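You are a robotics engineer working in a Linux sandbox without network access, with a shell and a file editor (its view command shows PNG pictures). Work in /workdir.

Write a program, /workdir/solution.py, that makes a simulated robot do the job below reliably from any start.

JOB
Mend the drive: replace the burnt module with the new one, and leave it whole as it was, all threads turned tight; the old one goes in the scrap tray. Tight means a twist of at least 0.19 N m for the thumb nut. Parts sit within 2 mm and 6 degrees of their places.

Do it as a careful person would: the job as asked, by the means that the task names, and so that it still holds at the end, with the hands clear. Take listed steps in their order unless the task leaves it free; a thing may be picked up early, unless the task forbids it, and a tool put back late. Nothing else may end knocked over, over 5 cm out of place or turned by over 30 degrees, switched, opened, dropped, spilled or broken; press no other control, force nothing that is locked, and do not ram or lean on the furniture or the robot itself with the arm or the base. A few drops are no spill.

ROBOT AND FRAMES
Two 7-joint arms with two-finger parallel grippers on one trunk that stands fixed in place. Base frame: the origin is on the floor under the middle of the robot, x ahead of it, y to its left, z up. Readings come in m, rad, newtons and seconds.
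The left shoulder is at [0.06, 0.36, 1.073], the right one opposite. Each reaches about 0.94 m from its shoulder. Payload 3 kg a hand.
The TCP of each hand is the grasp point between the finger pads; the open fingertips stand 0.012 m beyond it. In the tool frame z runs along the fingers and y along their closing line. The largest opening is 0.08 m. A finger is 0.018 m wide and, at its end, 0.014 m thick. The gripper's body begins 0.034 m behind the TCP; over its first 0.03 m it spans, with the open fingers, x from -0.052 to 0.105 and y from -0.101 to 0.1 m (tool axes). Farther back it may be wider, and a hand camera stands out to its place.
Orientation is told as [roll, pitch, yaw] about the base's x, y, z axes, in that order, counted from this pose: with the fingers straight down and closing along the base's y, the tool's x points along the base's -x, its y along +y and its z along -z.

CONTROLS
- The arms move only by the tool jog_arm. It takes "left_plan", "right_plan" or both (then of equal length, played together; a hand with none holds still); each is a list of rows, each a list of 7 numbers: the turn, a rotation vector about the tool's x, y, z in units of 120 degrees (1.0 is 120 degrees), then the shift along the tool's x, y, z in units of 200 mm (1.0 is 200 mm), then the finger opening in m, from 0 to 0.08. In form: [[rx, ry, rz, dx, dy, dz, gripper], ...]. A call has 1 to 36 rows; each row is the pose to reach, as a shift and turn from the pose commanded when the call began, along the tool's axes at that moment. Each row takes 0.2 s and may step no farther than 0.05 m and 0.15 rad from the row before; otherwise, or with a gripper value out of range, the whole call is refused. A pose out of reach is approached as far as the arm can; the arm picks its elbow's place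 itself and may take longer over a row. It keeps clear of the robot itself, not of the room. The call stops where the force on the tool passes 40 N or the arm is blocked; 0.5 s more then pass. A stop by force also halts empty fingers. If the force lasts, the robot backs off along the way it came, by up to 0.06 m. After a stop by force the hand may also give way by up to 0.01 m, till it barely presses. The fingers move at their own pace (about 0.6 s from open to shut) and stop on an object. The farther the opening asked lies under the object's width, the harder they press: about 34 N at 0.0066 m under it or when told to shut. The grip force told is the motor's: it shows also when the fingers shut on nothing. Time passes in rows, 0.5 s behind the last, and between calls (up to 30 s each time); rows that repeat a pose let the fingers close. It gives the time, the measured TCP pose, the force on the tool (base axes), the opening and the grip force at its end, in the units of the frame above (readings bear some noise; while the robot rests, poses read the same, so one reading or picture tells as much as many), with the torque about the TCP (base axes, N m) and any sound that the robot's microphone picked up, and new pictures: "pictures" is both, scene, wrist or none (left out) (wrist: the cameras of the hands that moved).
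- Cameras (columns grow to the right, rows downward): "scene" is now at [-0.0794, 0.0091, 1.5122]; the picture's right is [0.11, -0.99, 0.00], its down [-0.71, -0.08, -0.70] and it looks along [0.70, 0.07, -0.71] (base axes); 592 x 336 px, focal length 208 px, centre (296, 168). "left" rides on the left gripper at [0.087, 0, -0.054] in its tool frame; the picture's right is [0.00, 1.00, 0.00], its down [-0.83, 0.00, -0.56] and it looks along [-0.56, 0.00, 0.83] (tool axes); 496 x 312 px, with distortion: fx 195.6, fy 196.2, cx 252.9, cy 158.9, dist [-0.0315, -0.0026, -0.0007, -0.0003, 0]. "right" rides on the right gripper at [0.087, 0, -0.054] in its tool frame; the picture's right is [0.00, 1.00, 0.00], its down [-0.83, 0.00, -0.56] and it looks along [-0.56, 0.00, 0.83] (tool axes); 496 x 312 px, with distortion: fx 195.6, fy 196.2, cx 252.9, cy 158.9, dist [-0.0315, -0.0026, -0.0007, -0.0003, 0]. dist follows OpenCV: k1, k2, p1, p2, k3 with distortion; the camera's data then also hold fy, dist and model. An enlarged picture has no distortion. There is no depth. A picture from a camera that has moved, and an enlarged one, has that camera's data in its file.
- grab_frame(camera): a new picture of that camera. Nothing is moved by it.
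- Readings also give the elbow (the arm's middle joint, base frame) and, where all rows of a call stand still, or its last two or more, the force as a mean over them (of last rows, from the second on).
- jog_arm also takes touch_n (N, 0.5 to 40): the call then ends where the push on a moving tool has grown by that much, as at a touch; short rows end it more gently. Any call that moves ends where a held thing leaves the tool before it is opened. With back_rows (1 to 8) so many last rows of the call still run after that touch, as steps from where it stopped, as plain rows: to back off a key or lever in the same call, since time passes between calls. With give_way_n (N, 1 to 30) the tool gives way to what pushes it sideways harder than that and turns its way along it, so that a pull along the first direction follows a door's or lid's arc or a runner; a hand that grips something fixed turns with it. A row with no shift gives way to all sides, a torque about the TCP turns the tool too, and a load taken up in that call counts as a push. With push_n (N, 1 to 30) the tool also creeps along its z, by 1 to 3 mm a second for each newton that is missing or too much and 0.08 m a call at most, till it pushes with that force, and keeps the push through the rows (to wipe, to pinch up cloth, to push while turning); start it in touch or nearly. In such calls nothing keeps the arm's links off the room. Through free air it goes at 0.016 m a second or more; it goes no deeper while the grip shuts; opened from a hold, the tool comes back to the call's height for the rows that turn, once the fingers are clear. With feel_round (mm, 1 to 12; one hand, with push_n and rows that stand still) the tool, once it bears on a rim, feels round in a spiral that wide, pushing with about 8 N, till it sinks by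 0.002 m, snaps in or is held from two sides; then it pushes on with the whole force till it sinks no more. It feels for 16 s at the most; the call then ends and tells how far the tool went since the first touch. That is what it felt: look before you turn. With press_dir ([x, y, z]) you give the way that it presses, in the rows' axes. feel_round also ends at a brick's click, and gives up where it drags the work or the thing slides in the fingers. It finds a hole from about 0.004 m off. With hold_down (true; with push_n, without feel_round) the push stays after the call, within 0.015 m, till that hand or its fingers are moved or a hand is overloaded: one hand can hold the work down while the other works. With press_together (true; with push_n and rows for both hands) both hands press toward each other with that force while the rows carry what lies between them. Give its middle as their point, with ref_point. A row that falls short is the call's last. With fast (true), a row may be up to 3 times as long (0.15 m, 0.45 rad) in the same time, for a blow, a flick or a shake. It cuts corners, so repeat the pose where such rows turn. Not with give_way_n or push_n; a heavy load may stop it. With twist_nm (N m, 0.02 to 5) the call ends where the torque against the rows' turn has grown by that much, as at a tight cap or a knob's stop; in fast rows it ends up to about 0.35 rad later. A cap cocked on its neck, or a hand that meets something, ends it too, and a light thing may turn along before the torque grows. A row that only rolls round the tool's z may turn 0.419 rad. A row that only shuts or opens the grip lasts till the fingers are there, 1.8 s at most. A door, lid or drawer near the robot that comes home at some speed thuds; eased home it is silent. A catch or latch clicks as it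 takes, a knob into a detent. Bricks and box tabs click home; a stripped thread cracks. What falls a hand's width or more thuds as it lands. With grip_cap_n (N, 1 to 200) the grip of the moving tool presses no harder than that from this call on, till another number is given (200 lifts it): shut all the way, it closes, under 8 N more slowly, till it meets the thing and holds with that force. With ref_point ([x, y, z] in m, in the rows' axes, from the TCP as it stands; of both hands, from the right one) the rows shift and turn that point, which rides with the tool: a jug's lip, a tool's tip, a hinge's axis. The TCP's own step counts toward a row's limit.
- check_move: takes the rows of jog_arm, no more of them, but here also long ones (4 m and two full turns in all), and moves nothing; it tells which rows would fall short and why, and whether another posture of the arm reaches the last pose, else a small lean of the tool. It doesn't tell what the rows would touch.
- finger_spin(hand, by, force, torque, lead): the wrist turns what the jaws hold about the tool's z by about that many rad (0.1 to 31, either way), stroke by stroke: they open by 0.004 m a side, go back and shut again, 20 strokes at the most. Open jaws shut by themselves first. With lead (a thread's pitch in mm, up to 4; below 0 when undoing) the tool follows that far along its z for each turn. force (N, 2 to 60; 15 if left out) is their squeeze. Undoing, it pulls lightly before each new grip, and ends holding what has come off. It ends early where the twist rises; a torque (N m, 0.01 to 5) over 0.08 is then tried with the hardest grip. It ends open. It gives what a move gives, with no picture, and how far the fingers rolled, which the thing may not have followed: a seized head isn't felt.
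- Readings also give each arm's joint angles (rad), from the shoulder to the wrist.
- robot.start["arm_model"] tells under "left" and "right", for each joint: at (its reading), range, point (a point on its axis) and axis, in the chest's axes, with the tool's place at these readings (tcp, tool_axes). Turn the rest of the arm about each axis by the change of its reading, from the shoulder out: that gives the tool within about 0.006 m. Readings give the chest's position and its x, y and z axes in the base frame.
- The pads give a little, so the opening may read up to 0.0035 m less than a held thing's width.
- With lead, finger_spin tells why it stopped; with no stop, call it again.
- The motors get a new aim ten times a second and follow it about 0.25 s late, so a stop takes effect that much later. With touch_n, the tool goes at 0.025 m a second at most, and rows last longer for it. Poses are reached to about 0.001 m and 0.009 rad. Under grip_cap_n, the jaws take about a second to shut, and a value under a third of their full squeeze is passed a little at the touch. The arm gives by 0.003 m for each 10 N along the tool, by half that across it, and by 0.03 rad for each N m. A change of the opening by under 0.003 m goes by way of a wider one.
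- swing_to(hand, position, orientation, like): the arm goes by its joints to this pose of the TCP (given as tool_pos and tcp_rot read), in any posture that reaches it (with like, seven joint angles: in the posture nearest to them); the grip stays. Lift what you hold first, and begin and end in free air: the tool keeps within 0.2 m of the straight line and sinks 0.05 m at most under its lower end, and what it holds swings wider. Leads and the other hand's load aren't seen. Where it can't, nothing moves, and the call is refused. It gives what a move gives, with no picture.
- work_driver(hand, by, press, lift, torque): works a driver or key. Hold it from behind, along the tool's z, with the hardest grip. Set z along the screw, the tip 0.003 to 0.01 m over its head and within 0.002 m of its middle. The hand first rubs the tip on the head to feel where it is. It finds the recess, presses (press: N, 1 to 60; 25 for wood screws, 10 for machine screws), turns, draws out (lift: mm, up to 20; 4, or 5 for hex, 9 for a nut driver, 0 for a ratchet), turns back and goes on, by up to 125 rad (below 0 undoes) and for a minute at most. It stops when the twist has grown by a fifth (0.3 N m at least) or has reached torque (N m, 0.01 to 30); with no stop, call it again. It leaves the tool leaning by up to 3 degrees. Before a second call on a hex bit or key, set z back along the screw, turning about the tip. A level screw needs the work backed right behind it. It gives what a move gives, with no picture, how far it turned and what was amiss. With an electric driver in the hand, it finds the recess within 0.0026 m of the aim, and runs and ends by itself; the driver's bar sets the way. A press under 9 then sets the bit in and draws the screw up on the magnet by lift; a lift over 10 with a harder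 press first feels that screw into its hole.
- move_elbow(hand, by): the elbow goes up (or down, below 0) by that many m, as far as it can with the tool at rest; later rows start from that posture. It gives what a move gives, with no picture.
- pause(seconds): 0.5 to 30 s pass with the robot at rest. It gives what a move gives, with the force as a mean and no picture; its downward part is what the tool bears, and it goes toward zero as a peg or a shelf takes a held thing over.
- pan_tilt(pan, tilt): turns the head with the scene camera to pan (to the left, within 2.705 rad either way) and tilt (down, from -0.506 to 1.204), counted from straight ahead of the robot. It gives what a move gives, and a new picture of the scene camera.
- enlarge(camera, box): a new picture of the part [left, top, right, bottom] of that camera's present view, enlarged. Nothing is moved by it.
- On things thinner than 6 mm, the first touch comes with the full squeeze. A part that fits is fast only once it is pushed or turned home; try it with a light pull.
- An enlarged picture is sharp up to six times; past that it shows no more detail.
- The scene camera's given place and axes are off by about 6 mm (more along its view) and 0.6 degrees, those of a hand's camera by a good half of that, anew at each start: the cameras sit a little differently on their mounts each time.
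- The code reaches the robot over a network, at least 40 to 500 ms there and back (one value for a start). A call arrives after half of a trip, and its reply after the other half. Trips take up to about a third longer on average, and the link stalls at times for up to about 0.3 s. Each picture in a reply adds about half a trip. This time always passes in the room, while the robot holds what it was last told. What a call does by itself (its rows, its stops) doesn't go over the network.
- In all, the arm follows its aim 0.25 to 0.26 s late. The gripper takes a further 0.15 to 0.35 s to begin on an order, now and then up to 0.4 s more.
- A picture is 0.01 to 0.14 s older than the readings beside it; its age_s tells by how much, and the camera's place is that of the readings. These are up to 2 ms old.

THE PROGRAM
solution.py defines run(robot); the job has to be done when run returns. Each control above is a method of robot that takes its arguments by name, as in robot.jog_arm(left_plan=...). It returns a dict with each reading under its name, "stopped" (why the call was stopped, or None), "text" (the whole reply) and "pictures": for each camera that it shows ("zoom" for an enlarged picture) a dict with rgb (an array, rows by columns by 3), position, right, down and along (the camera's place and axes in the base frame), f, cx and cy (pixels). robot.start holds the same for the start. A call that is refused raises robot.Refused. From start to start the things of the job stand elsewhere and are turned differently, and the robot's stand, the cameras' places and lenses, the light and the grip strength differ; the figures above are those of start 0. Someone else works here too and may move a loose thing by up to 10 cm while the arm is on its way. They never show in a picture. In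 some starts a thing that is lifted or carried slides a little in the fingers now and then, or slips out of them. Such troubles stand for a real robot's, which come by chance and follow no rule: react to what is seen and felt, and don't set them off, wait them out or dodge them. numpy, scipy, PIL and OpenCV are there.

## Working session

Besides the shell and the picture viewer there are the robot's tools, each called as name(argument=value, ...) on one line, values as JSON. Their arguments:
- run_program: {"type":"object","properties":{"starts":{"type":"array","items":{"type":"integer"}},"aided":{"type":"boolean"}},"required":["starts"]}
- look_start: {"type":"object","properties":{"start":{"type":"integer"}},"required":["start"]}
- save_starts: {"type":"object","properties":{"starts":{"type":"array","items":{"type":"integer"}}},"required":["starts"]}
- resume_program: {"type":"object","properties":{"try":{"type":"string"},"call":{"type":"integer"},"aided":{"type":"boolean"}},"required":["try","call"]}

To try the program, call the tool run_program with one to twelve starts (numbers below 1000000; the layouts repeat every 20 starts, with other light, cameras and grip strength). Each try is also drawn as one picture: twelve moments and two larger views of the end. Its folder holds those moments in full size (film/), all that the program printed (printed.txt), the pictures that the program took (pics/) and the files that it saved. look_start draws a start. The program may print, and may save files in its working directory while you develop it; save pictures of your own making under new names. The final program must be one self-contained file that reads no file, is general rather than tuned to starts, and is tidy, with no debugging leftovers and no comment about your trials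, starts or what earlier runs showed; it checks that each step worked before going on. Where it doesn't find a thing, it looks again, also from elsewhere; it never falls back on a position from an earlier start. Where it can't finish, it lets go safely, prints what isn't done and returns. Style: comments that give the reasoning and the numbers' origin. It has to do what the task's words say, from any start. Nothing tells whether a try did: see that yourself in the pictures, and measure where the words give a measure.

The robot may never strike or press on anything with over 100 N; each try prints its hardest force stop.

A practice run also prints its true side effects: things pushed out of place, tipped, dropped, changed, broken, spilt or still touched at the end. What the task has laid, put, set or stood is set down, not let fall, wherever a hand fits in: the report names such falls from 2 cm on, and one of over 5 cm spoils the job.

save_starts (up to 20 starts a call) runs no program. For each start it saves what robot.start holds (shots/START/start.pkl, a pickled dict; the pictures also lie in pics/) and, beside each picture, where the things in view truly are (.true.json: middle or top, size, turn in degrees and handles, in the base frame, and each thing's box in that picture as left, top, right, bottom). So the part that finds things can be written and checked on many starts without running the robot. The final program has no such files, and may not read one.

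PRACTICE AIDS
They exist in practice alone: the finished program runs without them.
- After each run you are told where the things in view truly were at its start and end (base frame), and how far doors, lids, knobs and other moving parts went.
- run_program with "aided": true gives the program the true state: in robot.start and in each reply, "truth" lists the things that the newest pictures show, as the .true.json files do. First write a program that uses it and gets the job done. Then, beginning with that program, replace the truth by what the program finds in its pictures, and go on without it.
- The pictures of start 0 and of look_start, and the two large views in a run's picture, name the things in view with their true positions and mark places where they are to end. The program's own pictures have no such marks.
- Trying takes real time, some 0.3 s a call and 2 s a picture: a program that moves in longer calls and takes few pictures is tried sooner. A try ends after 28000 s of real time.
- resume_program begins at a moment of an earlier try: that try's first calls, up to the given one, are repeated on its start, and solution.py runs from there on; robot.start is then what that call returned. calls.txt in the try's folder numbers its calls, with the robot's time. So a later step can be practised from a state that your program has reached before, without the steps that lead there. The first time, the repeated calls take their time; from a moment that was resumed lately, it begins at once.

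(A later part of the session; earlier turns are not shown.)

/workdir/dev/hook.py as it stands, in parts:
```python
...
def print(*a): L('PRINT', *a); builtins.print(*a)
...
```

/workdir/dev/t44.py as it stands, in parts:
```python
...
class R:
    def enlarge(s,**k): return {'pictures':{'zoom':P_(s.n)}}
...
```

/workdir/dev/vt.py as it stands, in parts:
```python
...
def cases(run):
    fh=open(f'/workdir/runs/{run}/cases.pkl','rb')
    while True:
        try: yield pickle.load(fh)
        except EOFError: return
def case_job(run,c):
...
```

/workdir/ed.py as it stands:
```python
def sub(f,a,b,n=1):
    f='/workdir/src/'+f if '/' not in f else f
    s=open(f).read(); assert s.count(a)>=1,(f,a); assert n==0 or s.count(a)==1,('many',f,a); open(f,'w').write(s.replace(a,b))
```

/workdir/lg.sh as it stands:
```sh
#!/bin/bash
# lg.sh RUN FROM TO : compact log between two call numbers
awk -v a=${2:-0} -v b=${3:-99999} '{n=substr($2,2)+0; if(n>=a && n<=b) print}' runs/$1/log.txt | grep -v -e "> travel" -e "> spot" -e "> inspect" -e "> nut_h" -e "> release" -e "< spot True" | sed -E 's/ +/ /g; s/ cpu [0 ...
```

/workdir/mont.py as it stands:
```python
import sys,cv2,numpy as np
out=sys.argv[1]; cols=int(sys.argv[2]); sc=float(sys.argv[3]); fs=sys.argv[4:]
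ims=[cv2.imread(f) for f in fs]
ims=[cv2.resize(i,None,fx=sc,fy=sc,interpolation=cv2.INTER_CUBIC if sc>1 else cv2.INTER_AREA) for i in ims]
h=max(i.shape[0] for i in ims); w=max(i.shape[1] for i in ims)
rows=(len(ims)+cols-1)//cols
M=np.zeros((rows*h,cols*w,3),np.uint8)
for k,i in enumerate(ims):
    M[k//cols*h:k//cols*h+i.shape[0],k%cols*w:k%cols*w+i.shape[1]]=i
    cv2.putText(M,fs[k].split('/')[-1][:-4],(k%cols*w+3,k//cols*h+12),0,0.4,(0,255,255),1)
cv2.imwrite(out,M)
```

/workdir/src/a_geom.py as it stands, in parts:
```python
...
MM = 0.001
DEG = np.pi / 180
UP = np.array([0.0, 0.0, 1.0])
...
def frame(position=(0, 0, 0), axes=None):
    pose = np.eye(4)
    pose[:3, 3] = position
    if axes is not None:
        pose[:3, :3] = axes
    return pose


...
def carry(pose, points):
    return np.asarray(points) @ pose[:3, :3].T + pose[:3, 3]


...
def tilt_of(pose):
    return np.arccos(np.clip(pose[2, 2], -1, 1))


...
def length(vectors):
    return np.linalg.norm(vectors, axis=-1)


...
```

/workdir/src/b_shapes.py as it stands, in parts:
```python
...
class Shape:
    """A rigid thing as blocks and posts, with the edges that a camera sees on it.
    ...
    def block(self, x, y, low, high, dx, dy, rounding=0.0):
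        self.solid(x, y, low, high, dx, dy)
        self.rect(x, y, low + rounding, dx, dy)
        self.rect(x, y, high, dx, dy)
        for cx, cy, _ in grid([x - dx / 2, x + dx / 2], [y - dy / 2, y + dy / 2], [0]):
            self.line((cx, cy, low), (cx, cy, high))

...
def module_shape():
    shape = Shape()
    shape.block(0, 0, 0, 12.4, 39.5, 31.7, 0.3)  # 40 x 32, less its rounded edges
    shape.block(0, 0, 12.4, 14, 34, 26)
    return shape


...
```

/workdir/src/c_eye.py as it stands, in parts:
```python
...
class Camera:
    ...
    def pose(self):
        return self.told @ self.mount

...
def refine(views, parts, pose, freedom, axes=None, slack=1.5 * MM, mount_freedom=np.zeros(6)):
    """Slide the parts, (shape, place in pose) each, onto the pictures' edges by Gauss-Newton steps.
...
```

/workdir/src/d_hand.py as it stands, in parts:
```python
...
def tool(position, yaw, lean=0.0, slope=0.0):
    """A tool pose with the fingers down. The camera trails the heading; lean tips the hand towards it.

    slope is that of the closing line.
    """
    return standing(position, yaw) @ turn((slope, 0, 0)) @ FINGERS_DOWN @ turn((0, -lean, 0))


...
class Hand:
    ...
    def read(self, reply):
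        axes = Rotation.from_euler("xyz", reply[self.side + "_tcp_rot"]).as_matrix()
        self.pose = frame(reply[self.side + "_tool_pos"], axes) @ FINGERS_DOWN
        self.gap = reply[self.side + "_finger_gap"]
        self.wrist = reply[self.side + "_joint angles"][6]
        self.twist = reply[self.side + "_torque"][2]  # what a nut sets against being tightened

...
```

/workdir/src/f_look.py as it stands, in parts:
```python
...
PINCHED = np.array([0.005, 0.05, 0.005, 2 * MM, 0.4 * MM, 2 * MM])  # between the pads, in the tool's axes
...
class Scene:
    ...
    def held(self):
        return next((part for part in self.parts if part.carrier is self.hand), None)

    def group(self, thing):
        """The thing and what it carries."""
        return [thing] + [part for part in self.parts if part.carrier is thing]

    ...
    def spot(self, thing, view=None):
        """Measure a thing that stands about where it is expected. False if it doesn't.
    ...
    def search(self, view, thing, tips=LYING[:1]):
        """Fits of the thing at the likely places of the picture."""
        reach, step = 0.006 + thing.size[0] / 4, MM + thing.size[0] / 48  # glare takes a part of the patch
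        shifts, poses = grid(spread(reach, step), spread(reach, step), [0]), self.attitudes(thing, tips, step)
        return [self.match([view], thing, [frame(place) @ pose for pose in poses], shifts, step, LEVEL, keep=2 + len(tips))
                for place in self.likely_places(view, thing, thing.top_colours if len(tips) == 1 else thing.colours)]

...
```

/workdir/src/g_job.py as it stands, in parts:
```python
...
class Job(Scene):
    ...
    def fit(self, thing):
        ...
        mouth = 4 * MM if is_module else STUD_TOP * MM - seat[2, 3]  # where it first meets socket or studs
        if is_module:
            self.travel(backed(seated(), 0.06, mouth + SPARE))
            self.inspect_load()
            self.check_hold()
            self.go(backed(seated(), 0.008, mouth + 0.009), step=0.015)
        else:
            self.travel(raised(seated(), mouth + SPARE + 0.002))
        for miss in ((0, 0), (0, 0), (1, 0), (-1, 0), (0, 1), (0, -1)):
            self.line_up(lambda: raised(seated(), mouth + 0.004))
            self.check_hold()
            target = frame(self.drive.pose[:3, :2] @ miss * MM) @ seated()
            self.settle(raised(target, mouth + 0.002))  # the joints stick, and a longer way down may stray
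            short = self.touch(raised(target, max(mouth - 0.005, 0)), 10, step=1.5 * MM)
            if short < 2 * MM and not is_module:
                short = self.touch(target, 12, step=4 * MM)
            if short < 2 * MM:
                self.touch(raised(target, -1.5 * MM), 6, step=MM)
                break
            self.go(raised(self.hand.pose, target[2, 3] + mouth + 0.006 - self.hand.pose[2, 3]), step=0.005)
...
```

```bash
cd /workdir; cat > solution.py <<'E'
def run(robot):
    print(robot.start['text'])
    r = robot.grab_frame(camera='left')
    r = robot.enlarge(camera='left', box=[190, 130, 314, 208])
    T = r['truth']
    T = T['things'] if isinstance(T, dict) else T
    for t in T:
        if 'centre' in t: print(t['name'], t['centre'], t['yaw'], t['tilt'], t['foot_top_z'])
    r = robot.grab_frame(camera='scene')
E
```

```text
(no output)
```

resume_program(try="047_start302", call=172, aided=true)

```text
start 302: the program ran to its end; ended at 404 s after 3 calls; force stops 0; side effects: wj module is still touched; picture: runs/049_start302/film.png
truly, at the start (base frame, m): motor drive middle [0.66, 0.194, 0.787], turned -119.0 degrees; new module middle [0.415, 0.03, 0.755], turned -27.0 degrees; drive heat sink middle [0.66, 0.193, 0.786], turned -119.0 degrees; drive fan middle [0.66, 0.193, 0.805], turned -119.0 degrees; finger guard middle [0.66, 0.194, 0.818], turned -119.0 degrees; thumb nut middle [0.677, 0.225, 0.83], turned -119.0 degrees; thumb nut middle [0.643, 0.162, 0.83], turned -119.0 degrees; scrap tray top [0.53, -0.049, 0.744], turned -135.0 degrees; scrap tray middle [0.53, -0.049, 0.752], turned -135.0 degrees; motor drive leaflet middle [0.814, -0.012, 0.873], turned -136.0 degrees; spares plate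 middle [0.415, 0.03, 0.744], turned -117.0 degrees; placer nozzle middle [0.868, 0.442, 0.769], turned -135.0 degrees
truly, at the end (base frame, m): motor drive middle [0.66, 0.195, 0.787], turned -118.0 degrees; new module middle [0.662, 0.193, 0.771], turned -119.0 degrees; drive heat sink middle [0.789, 0.181, 0.752], turned 152.0 degrees; drive fan middle [0.67, 0.349, 0.747], turned -118.0 degrees; finger guard middle [0.539, 0.228, 0.745], turned -163.0 degrees; thumb nut middle [0.752, 0.298, 0.747], turned 151.0 degrees; thumb nut middle [0.589, 0.079, 0.747], turned 107.0 degrees; burnt module middle [0.532, -0.046, 0.751], turned -140.0 degrees; scrap tray top [0.53, -0.05, 0.744], turned -135.0 degrees; motor drive leaflet middle [0.814, -0.012, 0.873], turned -136.0 degrees; scrap tray middle [0.53, -0.05, 0.752], turned -135.0 degrees; mini reel middle [0.919, 0.356, 0.793], turned -135.0 degrees; spares plate middle [0.415, 0.03, 0.744], turned -117.0 degrees; mini reel middle [0.943, 0.38, 0.793], turned -135.0 degrees; reel stand middle [0.933, 0.414, 0.751], turned -135.0 degrees; mini reel middle [0.967, 0.404, 0.793], turned -135.0 degrees
time_s: 402.0
left_tool_pos: [0.6782, 0.1844, 0.7826]
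left_tcp_rot: [0.002, -0.309, 2.655]
left_ft_force: [1.2, -0.3, -0.4]
left_torque: [-0.01, -0.02, -0.01]
left_finger_gap: 0.0387
left_gripper_force: 35.9
left_joint angles: [-0.18, 0.97, 0.609, 1.485, -0.599, 1.201, -3.014]
left_elbow: [0.3606, 0.3662, 1.1991]
right_tool_pos: [0.3523, -0.4001, 1.1515]
right_tcp_rot: [0.0, -0.001, 0.0]
right_ft_force: [-0.4, 0.0, 0.1]
right_torque: [0.01, 0.01, 0.01]
right_finger_gap: 0.0801
right_gripper_force: 0.1
right_joint angles: [0.192, -0.888, -0.241, 2.595, -0.188, 1.424, 0.066]
right_elbow: [-0.1244, -0.4178, 1.336]
left joints allow a turn about the tool's z of: [0.698, -5.76]
chest position: [-0.0, -0.0002, 1.0731]
chest axes: [[1.0, 0.0, 0.0], [0.0, 1.0, 0.0001], [0.0, -0.0001, 1.0]]
head pan, tilt: [0.187, 0.855]
stopped in row 5 (left hand): the force on the tool changed by as much as was asked; the commanded pose now lies on the row's line, as far along as the tool got
motor drive [0.66, 0.195, 0.787] -118.0 0 [0.74, 0.833]
new module [0.662, 0.193, 0.771] -119.0 1 [0.764, 0.778]
drive heat sink [0.789, 0.181, 0.752] 152.0 0 [0.74, 0.764]
drive fan [0.67, 0.349, 0.747] -118.0 0 [0.74, 0.755]
finger guard [0.539, 0.228, 0.745] -163.0 0 [0.74, 0.75]
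thumb nut [0.752, 0.298, 0.747] 151.0 0 [0.74, 0.755]
thumb nut [0.589, 0.079, 0.747] 107.0 0 [0.74, 0.755]
motor drive leaflet [0.814, -0.012, 0.873] -136.0 0 [0.74, 1.005]
scrap tray [0.53, -0.05, 0.752] -135.0 0 [0.74, 0.765]
mini reel [0.919, 0.356, 0.793] -135.0 1 [0.742, 0.844]
spares plate [0.415, 0.03, 0.744] -117.0 0 [0.74, 0.748]
placer nozzle [0.868, 0.442, 0.769] -135.0 0 [0.753, 0.785]
mini reel [0.943, 0.38, 0.793] -135.0 1 [0.742, 0.844]
reel stand [0.933, 0.414, 0.751] -135.0 0 [0.74, 0.763]
mini reel [0.967, 0.404, 0.793] -135.0 1 [0.742, 0.844]
```

```bash
cd /workdir; cat > dev/t46.py <<'E'
import re,glob,numpy as np
rows=[]
def vec(s): return np.array([float(x) for x in s.split()])
for f in sorted(glob.glob('/workdir/runs/0[34]*/log.txt')):
    L=open(f).read().split('\n'); inside=False; n=0; held=drv=None; tool=None; first=None; zs=[]
    for l in L:
        if '> fit new module' in l: inside=True
        if '> fit heat sink' in l: inside=False
        if not inside: continue
        if '> line_up' in l: n+=1
        m=re.search(r'-> \[([^\]]*)\]',l)
        if m: tool=vec(m.group(1))
        m=re.search(r'match m\d+_\d+_new_module .*\(([-\d.]+) ([-\d.]+) ([-\d.]+) y([-\d.]+).*ERR \[([^\]]*)\]',l)
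        if m and n==1: held=vec(m.group(5)); mp=np.array([float(m.group(i)) for i in (1,2)]); back=tool[:2]-mp; back/=np.linalg.norm(back)
        m=re.search(r'match m\d+_\d+_drive .*\(([-\d.]+) ([-\d.]+) ([-\d.]+) y([-\d.]+).*ERR \[([^\]]*)\]',l)
        if m and n==1 and first is None and held is not None:
            drv=vec(m.group(5)); side=np.array([-back[1],back[0]]); first=(held[:2]@back,held[:2]@side,held[2],drv[:2]@back,drv[:2]@side,drv[2])
    if n: 
        print(f.split('/')[-2],n,np.round(first,1) if first else '')
        if first: rows.append(first)
A=np.array(rows); A=A[np.abs(A).max(1)<3]; print(len(A),A.mean(0).round(2),A.std(0).round(2)); d=A[:,3]-A[:,0]; print(d.mean(),d.std())
E
python dev/t46.py | tail -n 110 | awk '{printf "%s | ", $0; if (NR%2==0) print ""}' | sed -E 's/ +/ /g'
```

```text
030_start1 1 [-1.1 -0.5 0. -0.3 -0.5 0. ] | 030_start2 1 [-0.7 0.2 -0.2 -0.4 0.2 0. ] | 
030_start4 1 [-0.8 0.2 -0.1 0.4 0.1 0. ] | 030_start9 1 [-1.2 -0.2 -0.4 0. -0.4 0. ] | 
033_start2 1 [-1. -0.3 -0.1 -0.3 -0.1 0. ] | 034_start2 1 [-0.3 0.1 -0.5 -0.1 0.2 0. ] | 
034_start4 1 [-1.6 0. 0.1 -0.6 -0.1 0. ] | 035_start1 2 [-1.8 0.5 -0.1 -0.9 -0. 0. ] | 
035_start7 1 [-1.4 0.1 0.4 -0.9 -0.2 0. ] | 036_start0 1 [-0.4 0.3 -0.2 0.1 0.6 0. ] | 
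036_start11 1 [ 0. -0.3 0.4 -0.7 0. 0. ] | 036_start15 1 [-1.5 -0.4 0.6 -0.5 -0.6 0. ] | 
036_start9 1 [-1. -0.8 0.2 -0.5 -0.3 0. ] | 038_start23 1 [-0.5 0.5 -0.5 0.3 -0.4 0. ] | 
038_start25 1 [-0.9 -1. -0.4 -0.1 -0.6 0. ] | 038_start26 1 [-0.7 -0.4 0.3 -0. -0.6 0. ] | 
038_start28 2 [-0. -0.1 0.4 -3.5 -1.4 0. ] | 038_start30 1 [-1.9 0.1 0.2 -1.1 0.6 0. ] | 
038_start31 1 [-0.2 0.7 -0.1 -0.1 0.8 0. ] | 038_start35 1 [ 0.3 -0.5 0.8 -0.7 -0.2 0. ] | 
038_start39 1 [-0.5 0.3 -0.2 0.3 -0.1 0. ] | 040_start100 1 | 
040_start101 1 | 040_start102 2 | 
040_start104 1 | 040_start107 1 | 
040_start109 1 | 040_start112 12 | 
040_start113 6 | 040_start114 1 | 
040_start116 1 | 040_start117 2 | 
040_start118 1 | 041_start120 1 | 
041_start123 1 | 041_start124 1 | 
041_start125 1 | 041_start126 1 | 
041_start128 1 | 041_start130 1 | 
041_start131 1 | 041_start132 2 | 
041_start133 3 | 041_start135 1 | 
041_start139 2 | 042_start1 1 [-1.7 -0. 0. -1.1 0.2 0. ] | 
042_start11 1 [-0.8 0.1 0.5 -0.2 0.1 0. ] | 042_start14 1 [-0.8 -0.3 0.4 -0.2 -0.2 0. ] | 
042_start16 3 [-1.5 0.7 0.4 -3.7 -1.3 0. ] | 042_start17 2 [-0.7 -0.5 -0.4 0.2 0.2 0. ] | 
042_start18 3 [-1.6 -0.2 0.2 -0.9 0.6 0. ] | 042_start19 1 [ 0.7 0.2 -0.3 0.1 0.7 0. ] | 
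042_start2 1 [-1.1 -0.6 0.4 -0.6 -0.5 0. ] | 042_start3 1 [-1.1 0.7 -0.1 -0.4 0.7 0. ] | 
042_start4 1 [-2.3 0. -0.2 -0.6 -0.1 0. ] | 042_start7 1 [-0.8 0. 0.1 -0.7 -0.3 0. ] | 
042_start9 1 [-0.5 -0.5 0.9 0. -0.4 0. ] | 044_start0 2 [-1.2 0.4 0.2 0.3 -0.5 0. ] | 
044_start11 1 [-0.7 -0.5 0.1 -0.3 -0.6 0. ] | 044_start14 1 [-0.5 0.4 0.1 0.1 -0. 0. ] | 
044_start18 1 [-0.7 0.1 0.3 -0.1 0.7 0. ] | 044_start19 1 [-1.3 -0.3 0.1 -0.5 -0.9 0. ] | 
044_start202 1 [-0.3 -0.4 -0.2 -1.3 -0.3 0. ] | 044_start205 1 [-0.6 -0.1 0.2 -1.1 0.3 0. ] | 
044_start208 1 [-1.3 0.2 0.2 -1.3 0.5 0. ] | 044_start209 2 [ 0.3 -0.4 0.4 -1.4 -0.4 0. ] | 
044_start216 1 [-1.8 -0.9 0.2 -0.4 -0.4 0. ] | 044_start7 2 [-1. -0.2 -0. -0.3 0.5 0. ] | 
046_start1 1 [-1.9 0. -0.7 -0.3 0.1 0. ] | 046_start11 1 [-0.6 0.4 -0. -0.2 -0.5 0. ] | 
046_start202 2 [-0.9 0.4 -0.4 -0.8 0.4 0. ] | 046_start216 12 [-0.7 -0.2 0.5 -4. -1.6 0. ] | 
046_start4 1 [-0.8 -0.3 -0.3 -0.2 0.1 0. ] | 046_start7 1 [-0.4 -0.5 0. 0.3 -0.3 0. ] | 
048_start302 1 [-0.8 0.5 -0.2 0.2 0.7 0.5] | 048_start305 3 [-1.8 -0.2 0.2 0.1 -0. 0.6] | 
49 [-0.9 -0.08 0.04 -0.36 -0.03 0.02] [0.61 0.4 0.33 0.47 0.43 0.11] | 0.5420467397534593 0.693580925439735 | 
```

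```bash
cd /workdir; cat > dev/t47.py <<'E'
exec(open('/workdir/dev/vt.py').read())
from collections import defaultdict
def mk(w,d,h,r,tw=34,td=26):
    s=Shape(); s.block(0,0,0,h,w,d,r); s.block(0,0,h,14,tw,td); return s
V={'now':mk(39.5,31.7,12.4,0.3),'w39.8':mk(39.8,31.7,12.4,0.3),'w40':mk(40,32,12.4,0.3),'w39.2':mk(39.2,31.7,12.4,0.3),'w39':mk(39,31.7,12.4,0.3),'d32':mk(39.5,32,12.4,0.3),'d31':mk(39.5,31,12.4,0.3),
   't33.5':mk(39.5,31.7,12.4,0.3,33.5,25.5),'t34.5':mk(39.5,31.7,12.4,0.3,34.5,26.5),'r0':mk(39.5,31.7,12.4,0),'r.6':mk(39.5,31.7,12.4,0.6),'h12':mk(39.5,31.7,12,0.3)}
S=defaultdict(list)
for run in sorted(sum((glob.glob('/workdir/runs/%s_*'%r) for r in sys.argv[1:]),[])):
    run=run.split('/')[-1]; n=0
    for c in cases(run):
        if c['thing']!=4 or not c['truth'] or c['things'][4][0]!='hand' or c['fit'][0]<0.5: continue
        tr=np.array(c['truth']['centre'])
        if length(carry(c['fit'][2],UP*0.007)-tr)>4*MM or tilt_of(c['fit'][2])>3*DEG: continue
        n+=1
        if n>3: break
        job,views,t=case_job(run,c); views[0].hand=views[0].hand[:1]; views[0].others=[]
        back=(c['hand'][:3,3]-tr)*(1,1,0); back/=length(back)
        for k,s in V.items():
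            f=refine(views,[(s,frame())],c['fit'][2],PINCHED,c['hand'],slack=0.8*MM); e=(carry(f.pose,UP*0.007)-tr)*1e3
            S[k].append([e@back,e[2],f.share])
for k,A in S.items():
    A=np.array(A); print(k,len(A),A.mean(0).round(2),A.std(0).round(2))
E
python dev/t47.py 038 042 044 046 048
cat > dev/t48.py <<'E'
import re,glob,numpy as np
def vec(s): return np.array([float(x) for x in s.split()])
R=[]
for f in sorted(glob.glob('/workdir/runs/04*/log.txt')):
    inside=False; armed=False; tool=None
    for l in open(f):
        if '> fit new module' in l: inside=True
        if '> fit heat sink' in l: inside=False
        if not inside: continue
        if '> line_up' in l: armed=True
        m=re.search(r'match m\d+_\d+_new_module .*?\(([-\d.]+) ([-\d.]+) ([-\d.]+) y',l)
        if m and tool is not None: mp=np.array([float(m.group(i)) for i in (1,2)]); back=tool[:2]-mp; back/=np.linalg.norm(back)
        m=re.search(r'd \[([^\]]*)\].*-> \[([^\]]*)\]',l)
        if m:
            new=vec(m.group(2))
            if armed and "'touch_n': 10" in l:
                side=np.array([-back[1],back[0]]); d=vec(m.group(1)); want=d[0]*np.cos(np.radians(17))-d[2]*np.sin(np.radians(17))
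                R.append([(new-tool)[:2]@back-want,(new-tool)[:2]@side,(new-tool)[2],'STOP' in l]); armed=False
            tool=new
R=np.array(R); 
for s in (0,1): A=R[R[:,3]==s]; print(s,len(A),A.mean(0).round(2),A.std(0).round(2))
print(R[R[:,3]==1].round(1))
E
python dev/t48.py | head -40
```

```text
now 114 [-0.64  0.07  0.77] [0.67 0.37 0.04]
w39.8 114 [-0.96 -0.03  0.77] [0.6  0.37 0.04]
w40 114 [-1.31 -0.12  0.77] [0.57 0.37 0.04]
w39.2 114 [-0.31  0.17  0.76] [0.74 0.36 0.04]
w39 114 [-0.11  0.23  0.75] [0.76 0.36 0.04]
d32 114 [-0.77  0.05  0.77] [0.66 0.37 0.04]
d31 114 [-0.33  0.12  0.75] [0.65 0.37 0.04]
t33.5 114 [-0.35  0.18  0.77] [0.64 0.36 0.04]
t34.5 114 [-0.77  0.01  0.74] [0.74 0.38 0.04]
r0 114 [-1.3  -0.05  0.76] [0.63 0.36 0.04]
r.6 114 [-0.1   0.15  0.75] [0.53 0.36 0.04]
h12 114 [-0.17  0.22  0.71] [0.61 0.39 0.04]
0 91 [-0.29 -0.02 -5.56  0.  ] [0.6  0.76 2.84 0.  ]
1 8 [ 0.27 -0.17 -2.9   1.  ] [0.47 0.74 1.89 0.  ]
[[ 0.4  0.6 -5.   1. ]
 [ 1.2 -1.2 -4.5  1. ]
 [ 0.7  0.6 -4.8  1. ]
 [-0.1 -1.4 -3.8  1. ]
 [-0.4  0.6 -1.9  1. ]
 [ 0.1 -0.5 -0.1  1. ]
 [ 0.  -0.  -3.1  1. ]
 [ 0.1 -0.1  0.   1. ]]
```

```bash
cd /workdir; sed -i "s/^V={.*/V={'now':mk(39.5,31.7,12.4,0.3),'r.6':mk(39.5,31.7,12.4,0.6),'r.8':mk(39.5,31.7,12.4,0.8),'r.7w39.7':mk(39.7,31.7,12.4,0.7),'r.9w39.8':mk(39.8,31.8,12.4,0.9),/; s/^   't33.5'.*/ 'r1w40':mk(40,32,12.4,1.0)}/" dev/t47.py; python dev/t47.py 038 042 044 046 048 &
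cat > dev/t49.py <<'E'
exec(open('/workdir/dev/vt.py').read())
R=[]
for run in sorted(sum((glob.glob('/workdir/runs/%s_*'%r) for r in sys.argv[1:]),[])):
    run=run.split('/')[-1]; n=0
    for c in cases(run):
        if c['thing']!=0 or not c['truth'] or c['things'][4][0]!='hand' or tilt_of(c['hand'])>170*DEG or c['hand'][2,3]>0.81: continue
        n+=1
        if n>1: break
        job,views,t=case_job(run,c); tr=np.array(c['truth']['centre']); before=t.pose
        back=(c['hand'][:3,3]-tr)*(1,1,0); back/=length(back)
        ok=job.spot(t,views[0]); R.append([(t.pose[:3,3]-tr)@back*1e3,(before[:3,3]-tr)@back*1e3,ok])
R=np.array(R); R=R[np.abs(R[:,:2]).max(1)<3]; print(len(R),R.mean(0).round(2),R.std(0).round(2),np.corrcoef(R[:,0],R[:,1])[0,1]); print(np.sort(R[:,0]).round(1))
E
python dev/t49.py 038 042 044 046 048; wait
```

```text
now 114 [-0.64  0.07  0.77] [0.67 0.37 0.04]
r.6 114 [-0.1   0.15  0.75] [0.53 0.36 0.04]
r.8 114 [0.1  0.14 0.73] [0.49 0.38 0.04]
r.7w39.7 114 [-0.28  0.06  0.74] [0.49 0.38 0.04]
r.9w39.8 114 [-0.28 -0.    0.73] [0.46 0.38 0.03]
r1w40 114 [-0.54 -0.11  0.73] [0.47 0.39 0.04]
38 [ 0.26 -0.26  1.  ] [0.44 0.61 0.  ] 0.5318672246070889
[-0.6 -0.5 -0.5 -0.4 -0.3 -0.3 -0.2 -0.1 -0.  -0.   0.   0.1  0.1  0.1
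  0.1  0.2  0.2  0.3  0.3  0.3  0.3  0.3  0.4  0.4  0.4  0.4  0.5  0.5
  0.5  0.6  0.6  0.7  0.8  0.8  0.9  1.   1.   1. ]
```

```bash
cd /workdir; PYTHONPATH=. python - <<'E'
from ed import sub
sub('b_shapes.py', "39.5, 31.7, 0.3)", "39.5, 31.7, 0.8)")
sub('g_job.py', """        for miss in ((0, 0), (0, 0), (1, 0), (-1, 0), (0, 1), (0, -1)):
""", """        stride = (MM, 1.6 * MM if is_module else MM)  # of further tries round the aim; the socket leaves that much
        for miss in np.array([(0, 0), (0, 0), (0, 1), (0, -1), (1, 0), (-1, 0)]) * stride:
""")
sub('g_job.py', "frame(self.drive.pose[:3, :2] @ miss * MM)", "frame(self.drive.pose[:3, :2] @ miss)")
E
grep -n -e PRINT -e "< loose" -e "> scrap" -e "> fit" runs/048_start305/log.txt | cut -c1-170; ls runs/047_start305/pics | grep png | tail -n 110 | tr '\n' ' '
```

```text
236: 297.9 #123 PRINT Trying again, as the heat sink slipped out of the fingers.
295: 393.3 #147 > scrap burnt module
323: 412.4 #160 PRINT Trying again, as the burnt module slipped out of the fingers.
327: 415.2 #162 > scrap burnt module
360: 445.2 #171 PRINT Trying again, as there is no room for the fingers round the burnt module.
364: 476.2 #173 > scrap burnt module
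431: 540.7 #199 > fit new module
511: 589.1 #243 > fit heat sink
556: 620.2 #264 > fit fan
604: 650.8 #288 > fit finger guard
998: 997.8 #488 PRINT The drive is mended, both nuts are tight and the burnt module lies in the scrap tray.
178_zoom.png 186_zoom.png 189_zoom.png 191_zoom.png 192_zoom.png 197_zoom.png 198_zoom.png 208_zoom.png 210_zoom.png 223_left.png 224_zoom.png 227_zoom.png 229_zoom.png 231_zoom.png 239_zoom.png 241_zoom.png 242_zoom.png 256_zoom.png 258_zoom.png 266_zoom.png 268_zoom.png 269_zoom.png 282_zoom.png 284_zoom.png 293_zoom.png 295_zoom.png 296_zoom.png 308_zoom.png 310_zoom.png 319_zoom.png 323_zoom.png 324_zoom.png 329_zoom.png 334_zoom.png 340_zoom.png 345_zoom.png 350_zoom.png 356_zoom.png 360_zoom.png 365_zoom.png 367_zoom.png 378_zoom.png 383_left.png 384_zoom.png 386_zoom.png 388_zoom.png 390_zoom.png 402_zoom.png 404_zoom.png 409_left.png 410_zoom.png 413_zoom.png 415_zoom.png 417_zoom.png 423_zoom.png 425_zoom.png 431_left.png 432_zoom.png 434_zoom.png 436_zoom.png 438_zoom.png 447_zoom.png 449_zoom.png 454_left.png 455_zoom.png 457_zoom.png 459_zoom.png 461_zoom.png 468_zoom.png 470_zoom.png 476_left.png 477_zoom.png 479_zoom.png 481_zoom.png 483_zoom.png 491_zoom.png 493_zoom.png 500_left.png 501_zoom.png 503_zoom.png 505_zoom.png 507_zoom.png 518_zoom.png 521_zoom.png 526_left.png 527_zoom.png 529_zoom.png 531_zoom.png 533_zoom.png 540_zoom.png 542_zoom.png 547_left.png 548_zoom.png 550_zoom.png 552_zoom.png 554_zoom.png 566_zoom.png 569_zoom.png 570_zoom.png 575_zoom.png 580_zoom.png 585_zoom.png 590_zoom.png 595_zoom.png 599_zoom.png 603_zoom.png 607_zoom.png 629_zoom.png 656_zoom.png 658_zoom.png 
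```

View /workdir/runs/047_start305/film.png

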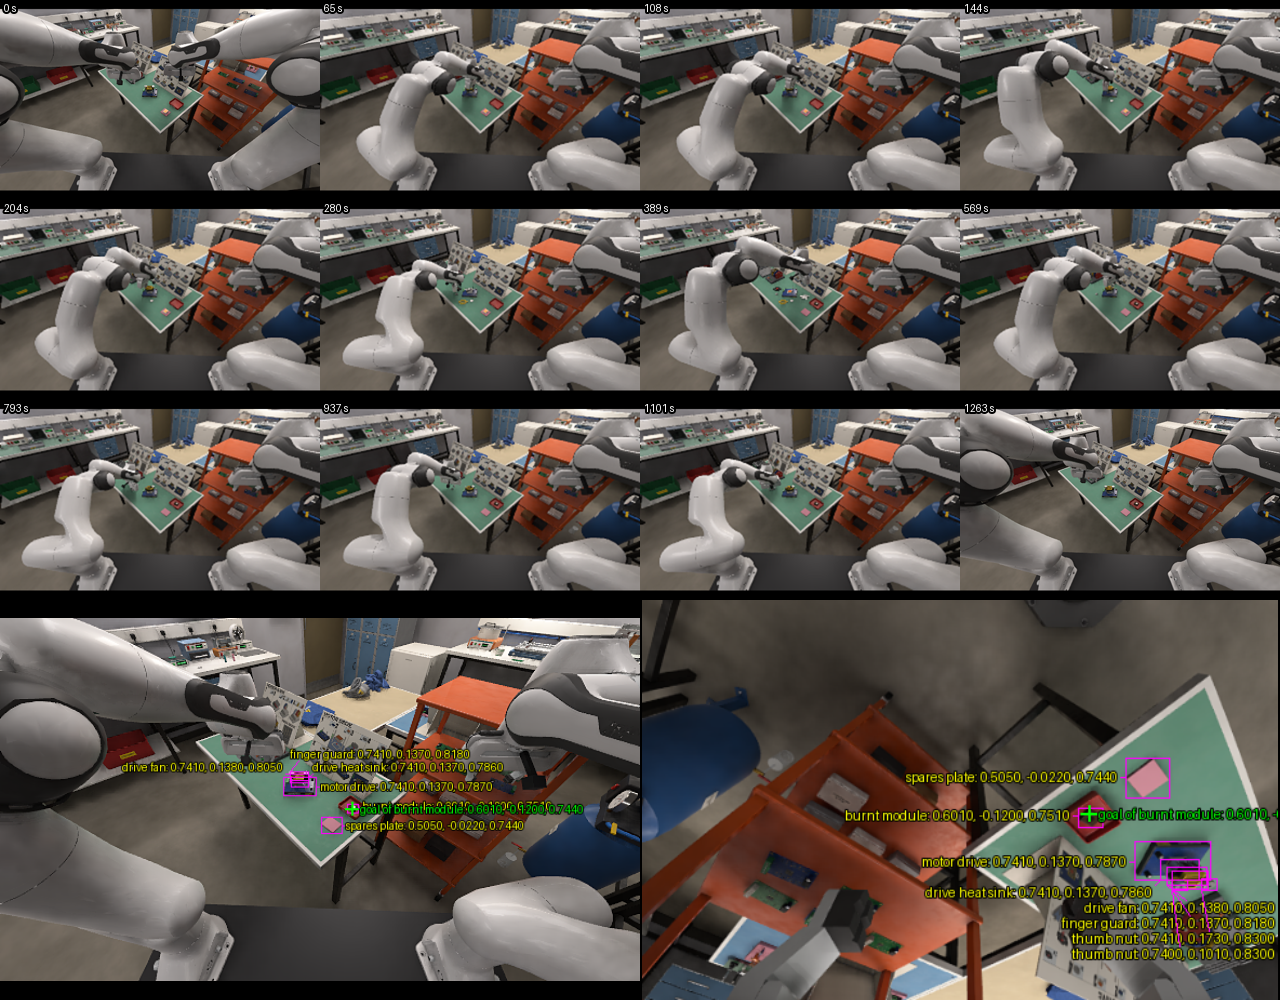

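```bash
cd /workdir; P=runs/047_start305/pics; python mont.py v/a.png 4 0.75 $(for n in 388 402 404 415 423 425 436 447 449 459 468 470 481 491 493 505 518 521 529 540 542 552 566 569; do echo $P/${n}_zoom.png; done); ./lg.sh 048_start305 156 190 | cut -c1-170 | grep -v "match.*tray\|match.*plate"
```

```text
406.9 #156 jog n1 rz0.00 d [0. 0. 0.] g0.0 -> [725.3 136.4 778.1] j7 0.50 gap 38.7 F [0.1, 0.2, -1.3] Tz 0.0 
406.9 #156 > lift
408.3 #157 jog n4 rz0.00 d [-4.9 0. -16.3] g0.0 {'touch_n': 8} -> [724.9 136.1 795.3] j7 0.50 gap 38.7 F [-0.1, -0.8, -0.8] Tz 0.02 
409.9 #158 jog n5 rz0.00 d [57.1 0.2 -16.9] g0.0 -> [665.8 136.6 794.9] j7 0.56 gap 38.7 F [-0.2, 0.2, -0.8] Tz 0.01 
409.9 #159 match m058_159_burnt_module 0.84 n160 e8.1 (683.7 136.7 777.0 y-89.6 t0.5) ERR [-0.3 -0.3 0.] y-0.6 tilt 0
409.9 #159 < held True burnt module tool off grip [0.8 0.1 0.4] [-0. -0.2 0.1] ERR [-0.3 -0.3 0.] y-0.6 tilt 0
412.4 #160 jog n12 rz0.77 d [76.7 -243.6 -30.1] g0.0 -> [627.3 18.3 797.6] j7 0.39 gap 0.0 F [0.2, -1.0, 0.5] Tz 0.0 STOP stopped in row 7 (left hand): the held thing lef
412.4 #160 !! TROUBLE the burnt module slipped out of the fingers
412.4 #160 PRINT Trying again, as the burnt module slipped out of the fingers.
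412.4 #160 > recover
413.8 #161 jog n1 rz0.00 d [0. 0. 0.] g35.0 -> [627.6 18.8 797.5] j7 0.38 gap 34.9 F [-0.4, -0.2, 0.2] Tz 0.01 
415.2 #162 jog n4 rz-0.00 d [-8.8 0.3 -28.7] g35.0 -> [627.7 19.2 827.] j7 0.37 gap 34.9 F [0.6, 0.7, -0.4] Tz -0.05 
415.2 #162 > scrap burnt module
415.2 #162 > pick burnt module
415.2 #162 > seek burnt module
417.5 #163 jog n8 rz0.70 d [-29. 19.9 -109.1] g35.0 -> [630.6 38. 940.7] j7 -0.46 gap 34.9 F [-0.3, 0.2, 0.2] Tz -0.01 
417.5 #164 match m059_164_drive 0.66 n994 e14.6 (743.9 137.2 740.0 y-89.2 t0.0) ERR [0.9 0.2 0.] y-0.2 tilt 0
417.5 #164 match m061_164_burnt_module 0.29 n56 e0.7 (760.8 -307.8 754.0 y-148.3 t180.0) ERR [106.8 -388.8 0.] y-10.3 tilt 0
417.5 #164 match m062_164_burnt_module 0.28 n106 e0.9 (934.4 51.2 838.8 y-36.9 t180.0) ERR [280.4 -29.8 84.8] y-78.9 tilt 0
417.5 #164 match m063_164_burnt_module 0.40 n140 e2.3 (698.4 83.8 755.9 y-95.4 t90.0) ERR [37.5 3.4 8.9] y42.6 tilt 0
417.5 #164 match m064_164_burnt_module 0.20 n64 e-0.0 (606.1 -172.9 740.0 y21.9 t0.0) ERR [-47.9 -253.9 0.] y-20.1 tilt 0
417.5 #164 match m065_164_burnt_module 0.00 n87 e-1.9 (597.7 -9.3 755.9 y92.8 t90.0) ERR [-49.3 -90. 8.9] y50.8 tilt 0
417.5 #165 match m066_165_burnt_module 0.13 n209 e-1.0 (654.4 12.7 774.6 y-108.0 t3.3) ERR [0.7 -68.1 34.6] y30.0 tilt 0
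417.5 #165 match m067_165_burnt_module 0.36 n102 e1.6 (695.9 80.3 759.8 y-86.9 t90.0) ERR [42.3 -7.6 12.8] y51.1 tilt 0
417.5 #165 match m068_165_burnt_module 0.00 n97 e-2.0 (576.2 10.5 759.8 y-97.6 t90.0) ERR [-78.7 -77.4 12.8] y40.4 tilt 0
417.5 #165 match m069_165_burnt_module 0.26 n163 e0.8 (566.1 -102.7 755.9 y-135.0 t90.0) ERR [-92.8 -178.7 8.9] y3.0 tilt 0
417.5 #165 match m070_165_burnt_module 0.18 n143 e-0.3 (816.0 -12.9 740.0 y45.9 t0.0) ERR [162. -93.9 0.] y3.9 tilt 0
417.5 #165 match m071_165_burnt_module 0.22 n127 e0.2 (806.5 -22.8 740.0 y46.0 t0.0) ERR [152.5 -103.8 0.] y4.0 tilt 0
417.5 #165 > confirm burnt module
435.5 #166 jog n18 rz-1.97 d [13.6 75.8 118.7] g80.0 -> [691.3 85.1 821.7] j7 1.26 gap 79.5 F [-1.0, 1.2, -0.6] Tz 0.01 
440.2 #168 jog n19 rz2.10 d [0.1 -0.3 -36.7] g80.0 -> [691.5 85. 858.4] j7 -0.64 gap 79.5 F [1.0, -0.1, 0.3] Tz -0.01 
445.2 #170 jog n21 rz2.10 d [-0.6 -0.1 36.9] g80.0 -> [691.6 83.8 821.6] j7 -2.54 gap 79.5 F [-0.6, -0.4, 0.1] Tz -0.02 
445.2 #171 match m072_171_burnt_module 0.49 n281 e4.9 (703.9 82.3 744.3 y91.0 t5.6) ERR [50.5 1.4 4.2] y49.0 tilt 0
445.2 #171 < confirm True (704.9 82.0 757.1 y90.5 t175.6) ERR [50.4 0.9 3.2] y48.5 tilt 0
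445.2 #171 > loose_grip burnt module
445.2 #171 !! TROUBLE there is no room for the fingers round the burnt module
445.2 #171 PRINT Trying again, as there is no room for the fingers round the burnt module.
445.2 #171 > recover
474.8 #172 jog n1 rz0.00 d [0. 0. 0.] g80.0 -> [691.5 83.6 821.6] j7 -2.54 gap 79.5 F [-0.4, 0.4, -0.6] Tz -0.01 
476.2 #173 jog n4 rz-0.00 d [-0.1 0. -30.] g80.0 -> [691.3 84.2 851.7] j7 -2.55 gap 79.5 F [0.4, 0.5, 0.7] Tz 0.04 
476.2 #173 > scrap burnt module
476.2 #173 > pick burnt module
477.4 #174 jog n3 rz-0.19 d [13.3 -0.2 43.2] g80.0 -> [704.1 81. 807.6] j7 -2.38 gap 79.5 F [-0.8, -0.3, -0.3] Tz 0.03 
477.4 #175 match m073_175_burnt_module 0.00 n35 e-1.2 (706.2 81.1 757.1 y88.9 t175.6) ERR [51.7 0. 3.2] y46.9 tilt 0
477.4 #175 < spot False (704.9 82.0 757.1 y90.5 t175.6) ERR [50.4 0.9 3.2] y48.5 tilt 0
477.4 #175 > seek burnt module
482.3 #176 jog n20 rz-2.17 d [-15.6 -26.2 -132.3] g80.0 -> [688.1 107.2 941.] j7 -0.46 gap 79.5 F [-0.5, -0.6, 0.7] Tz 0.01 
482.3 #177 match m074_177_drive 0.66 n930 e13.9 (743.2 137.3 740.0 y-89.6 t0.0) ERR [0.2 0.3 0.] y-0.6 tilt 0
482.3 #177 match m076_177_burnt_module 0.28 n73 e0.7 (713.5 -133.9 842.0 y-117.2 t180.0) ERR [59.5 -214.9 88.] y20.8 tilt 0
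482.3 #177 match m077_177_burnt_module 0.33 n112 e1.4 (702.0 190.9 755.9 y-90.7 t90.0) ERR [41. 110. 8.9] y47.3 tilt 0
482.3 #177 match m078_177_burnt_module 0.40 n167 e2.6 (657.4 84.7 740.0 y43.8 t0.0) ERR [3.4 3.7 0.] y1.8 tilt 0
482.3 #177 match m079_177_burnt_module 0.04 n114 e-1.7 (629.0 56.5 754.0 y-48.7 t180.0) ERR [-25. -24.5 0.] y89.3 tilt 0
482.3 #177 match m080_177_burnt_module 0.31 n56 e0.8 (584.6 -181.6 740.0 y149.6 t0.0) ERR [-69.4 -262.6 0.] y-72.4 tilt 0
482.3 #178 match m081_178_burnt_module 0.00 n52 e-1.4 (704.4 82.8 753.6 y90.5 t179.8) ERR [50.3 1.8 -0.4] y48.5 tilt 0
482.3 #178 match m082_178_burnt_module 0.79 n213 e8.6 (653.4 81.2 740.0 y42.1 t0.0) ERR [-0.6 0.2 0.] y0.1 tilt 0
482.3 #178 match m083_178_burnt_module 0.28 n49 e0.5 (676.7 177.1 755.9 y91.1 t90.0) ERR [29.7 96.3 8.9] y49.1 tilt 0
482.3 #178 match m084_178_burnt_module 0.18 n70 e-0.2 (759.9 191.1 774.0 y-3.3 t180.0) ERR [105.9 110.1 20.] y-45.3 tilt 0
482.3 #178 match m085_178_burnt_module 0.00 n135 e-2.3 (737.2 129.3 777.8 y-84.3 t180.0) ERR [83.2 48.3 23.8] y53.7 tilt 0
482.3 #178 match m086_178_burnt_module 0.03 n113 e-1.8 (646.9 21.5 759.8 y-78.6 t90.0) ERR [-5.7 -66.4 12.8] y59.4 tilt 0
482.3 #178 > confirm burnt module
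498.9 #179 jog n17 rz-1.82 d [-2.3 -43.3 136.9] g80.0 -> [654.4 81.8 804.4] j7 1.29 gap 79.5 F [0.5, -0.6, -0.3] Tz -0.02 
503.5 #181 jog n19 rz2.10 d [1.1 0.2 -16.5] g80.0 -> [653.8 81.1 820.6] j7 -0.56 gap 79.5 F [0.9, 0.3, -0.3] Tz 0.04 
508.1 #183 jog n19 rz2.10 d [0.3 -0.1 16.8] g80.0 -> [653.9 80.6 803.6] j7 -2.46 gap 79.5 F [0.2, 0.7, -0.4] Tz 0.01 
508.1 #184 match m087_184_burnt_module 0.78 n602 e14.3 (653.9 80.7 740.1 y-137.7 t0.3) ERR [-0.1 -0.3 0.1] y0.3 tilt 0
508.1 #184 < confirm True (653.9 80.7 740.1 y-137.7 t0.3) ERR [-0.1 -0.3 0.1] y0.3 tilt 0
508.1 #184 > take burnt module
522.5 #185 jog n27 rz-2.50 d [-13.7 -10.7 20.4] g54.0 -> [642.2 94.1 783.3] j7 -0.33 gap 53.8 F [0.8, -0.6, -0.8] Tz 0.0 
523.5 #186 jog n2 rz0.00 d [2.9 -0.2 9.7] g54.0 -> [642. 94. 772.5] j7 -0.33 gap 53.8 F [-0.4, -0.7, 0.0] Tz -0.03 
525.0 #187 jog n4 rz0.00 d [4. 0. 13.6] g54.0 {'touch_n': 10} -> [642.3 93.8 758.7] j7 -0.33 gap 53.8 F [0.4, 0.1, -0.4] Tz 0.0 
526.7 #188 jog n1 rz0.00 d [0. 0. 0.] g0.0 -> [642.3 93.9 758.6] j7 -0.33 gap 38.6 F [-0.5, 0.5, 0.3] Tz 0.0 
526.7 #188 > lift
528.1 #189 jog n4 rz0.00 d [-5. -0.1 -16.3] g0.0 {'touch_n': 8} -> [642.5 94.5 775.7] j7 -0.33 gap 38.6 F [-0.1, 0.5, -0.1] Tz 0.0 
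528.1 #190 match m088_190_burnt_module 0.81 n157 e7.6 (653.8 81.1 757.0 y-138.0 t0.6) ERR [-0.1 0. -0.] y-0.0 tilt 0
528.1 #190 < held True burnt module tool off grip [0.3 0.1 -0.2] [0.1 -0.6 -0.] ERR [-0.1 0. -0.] y-0.0 tilt 0
```

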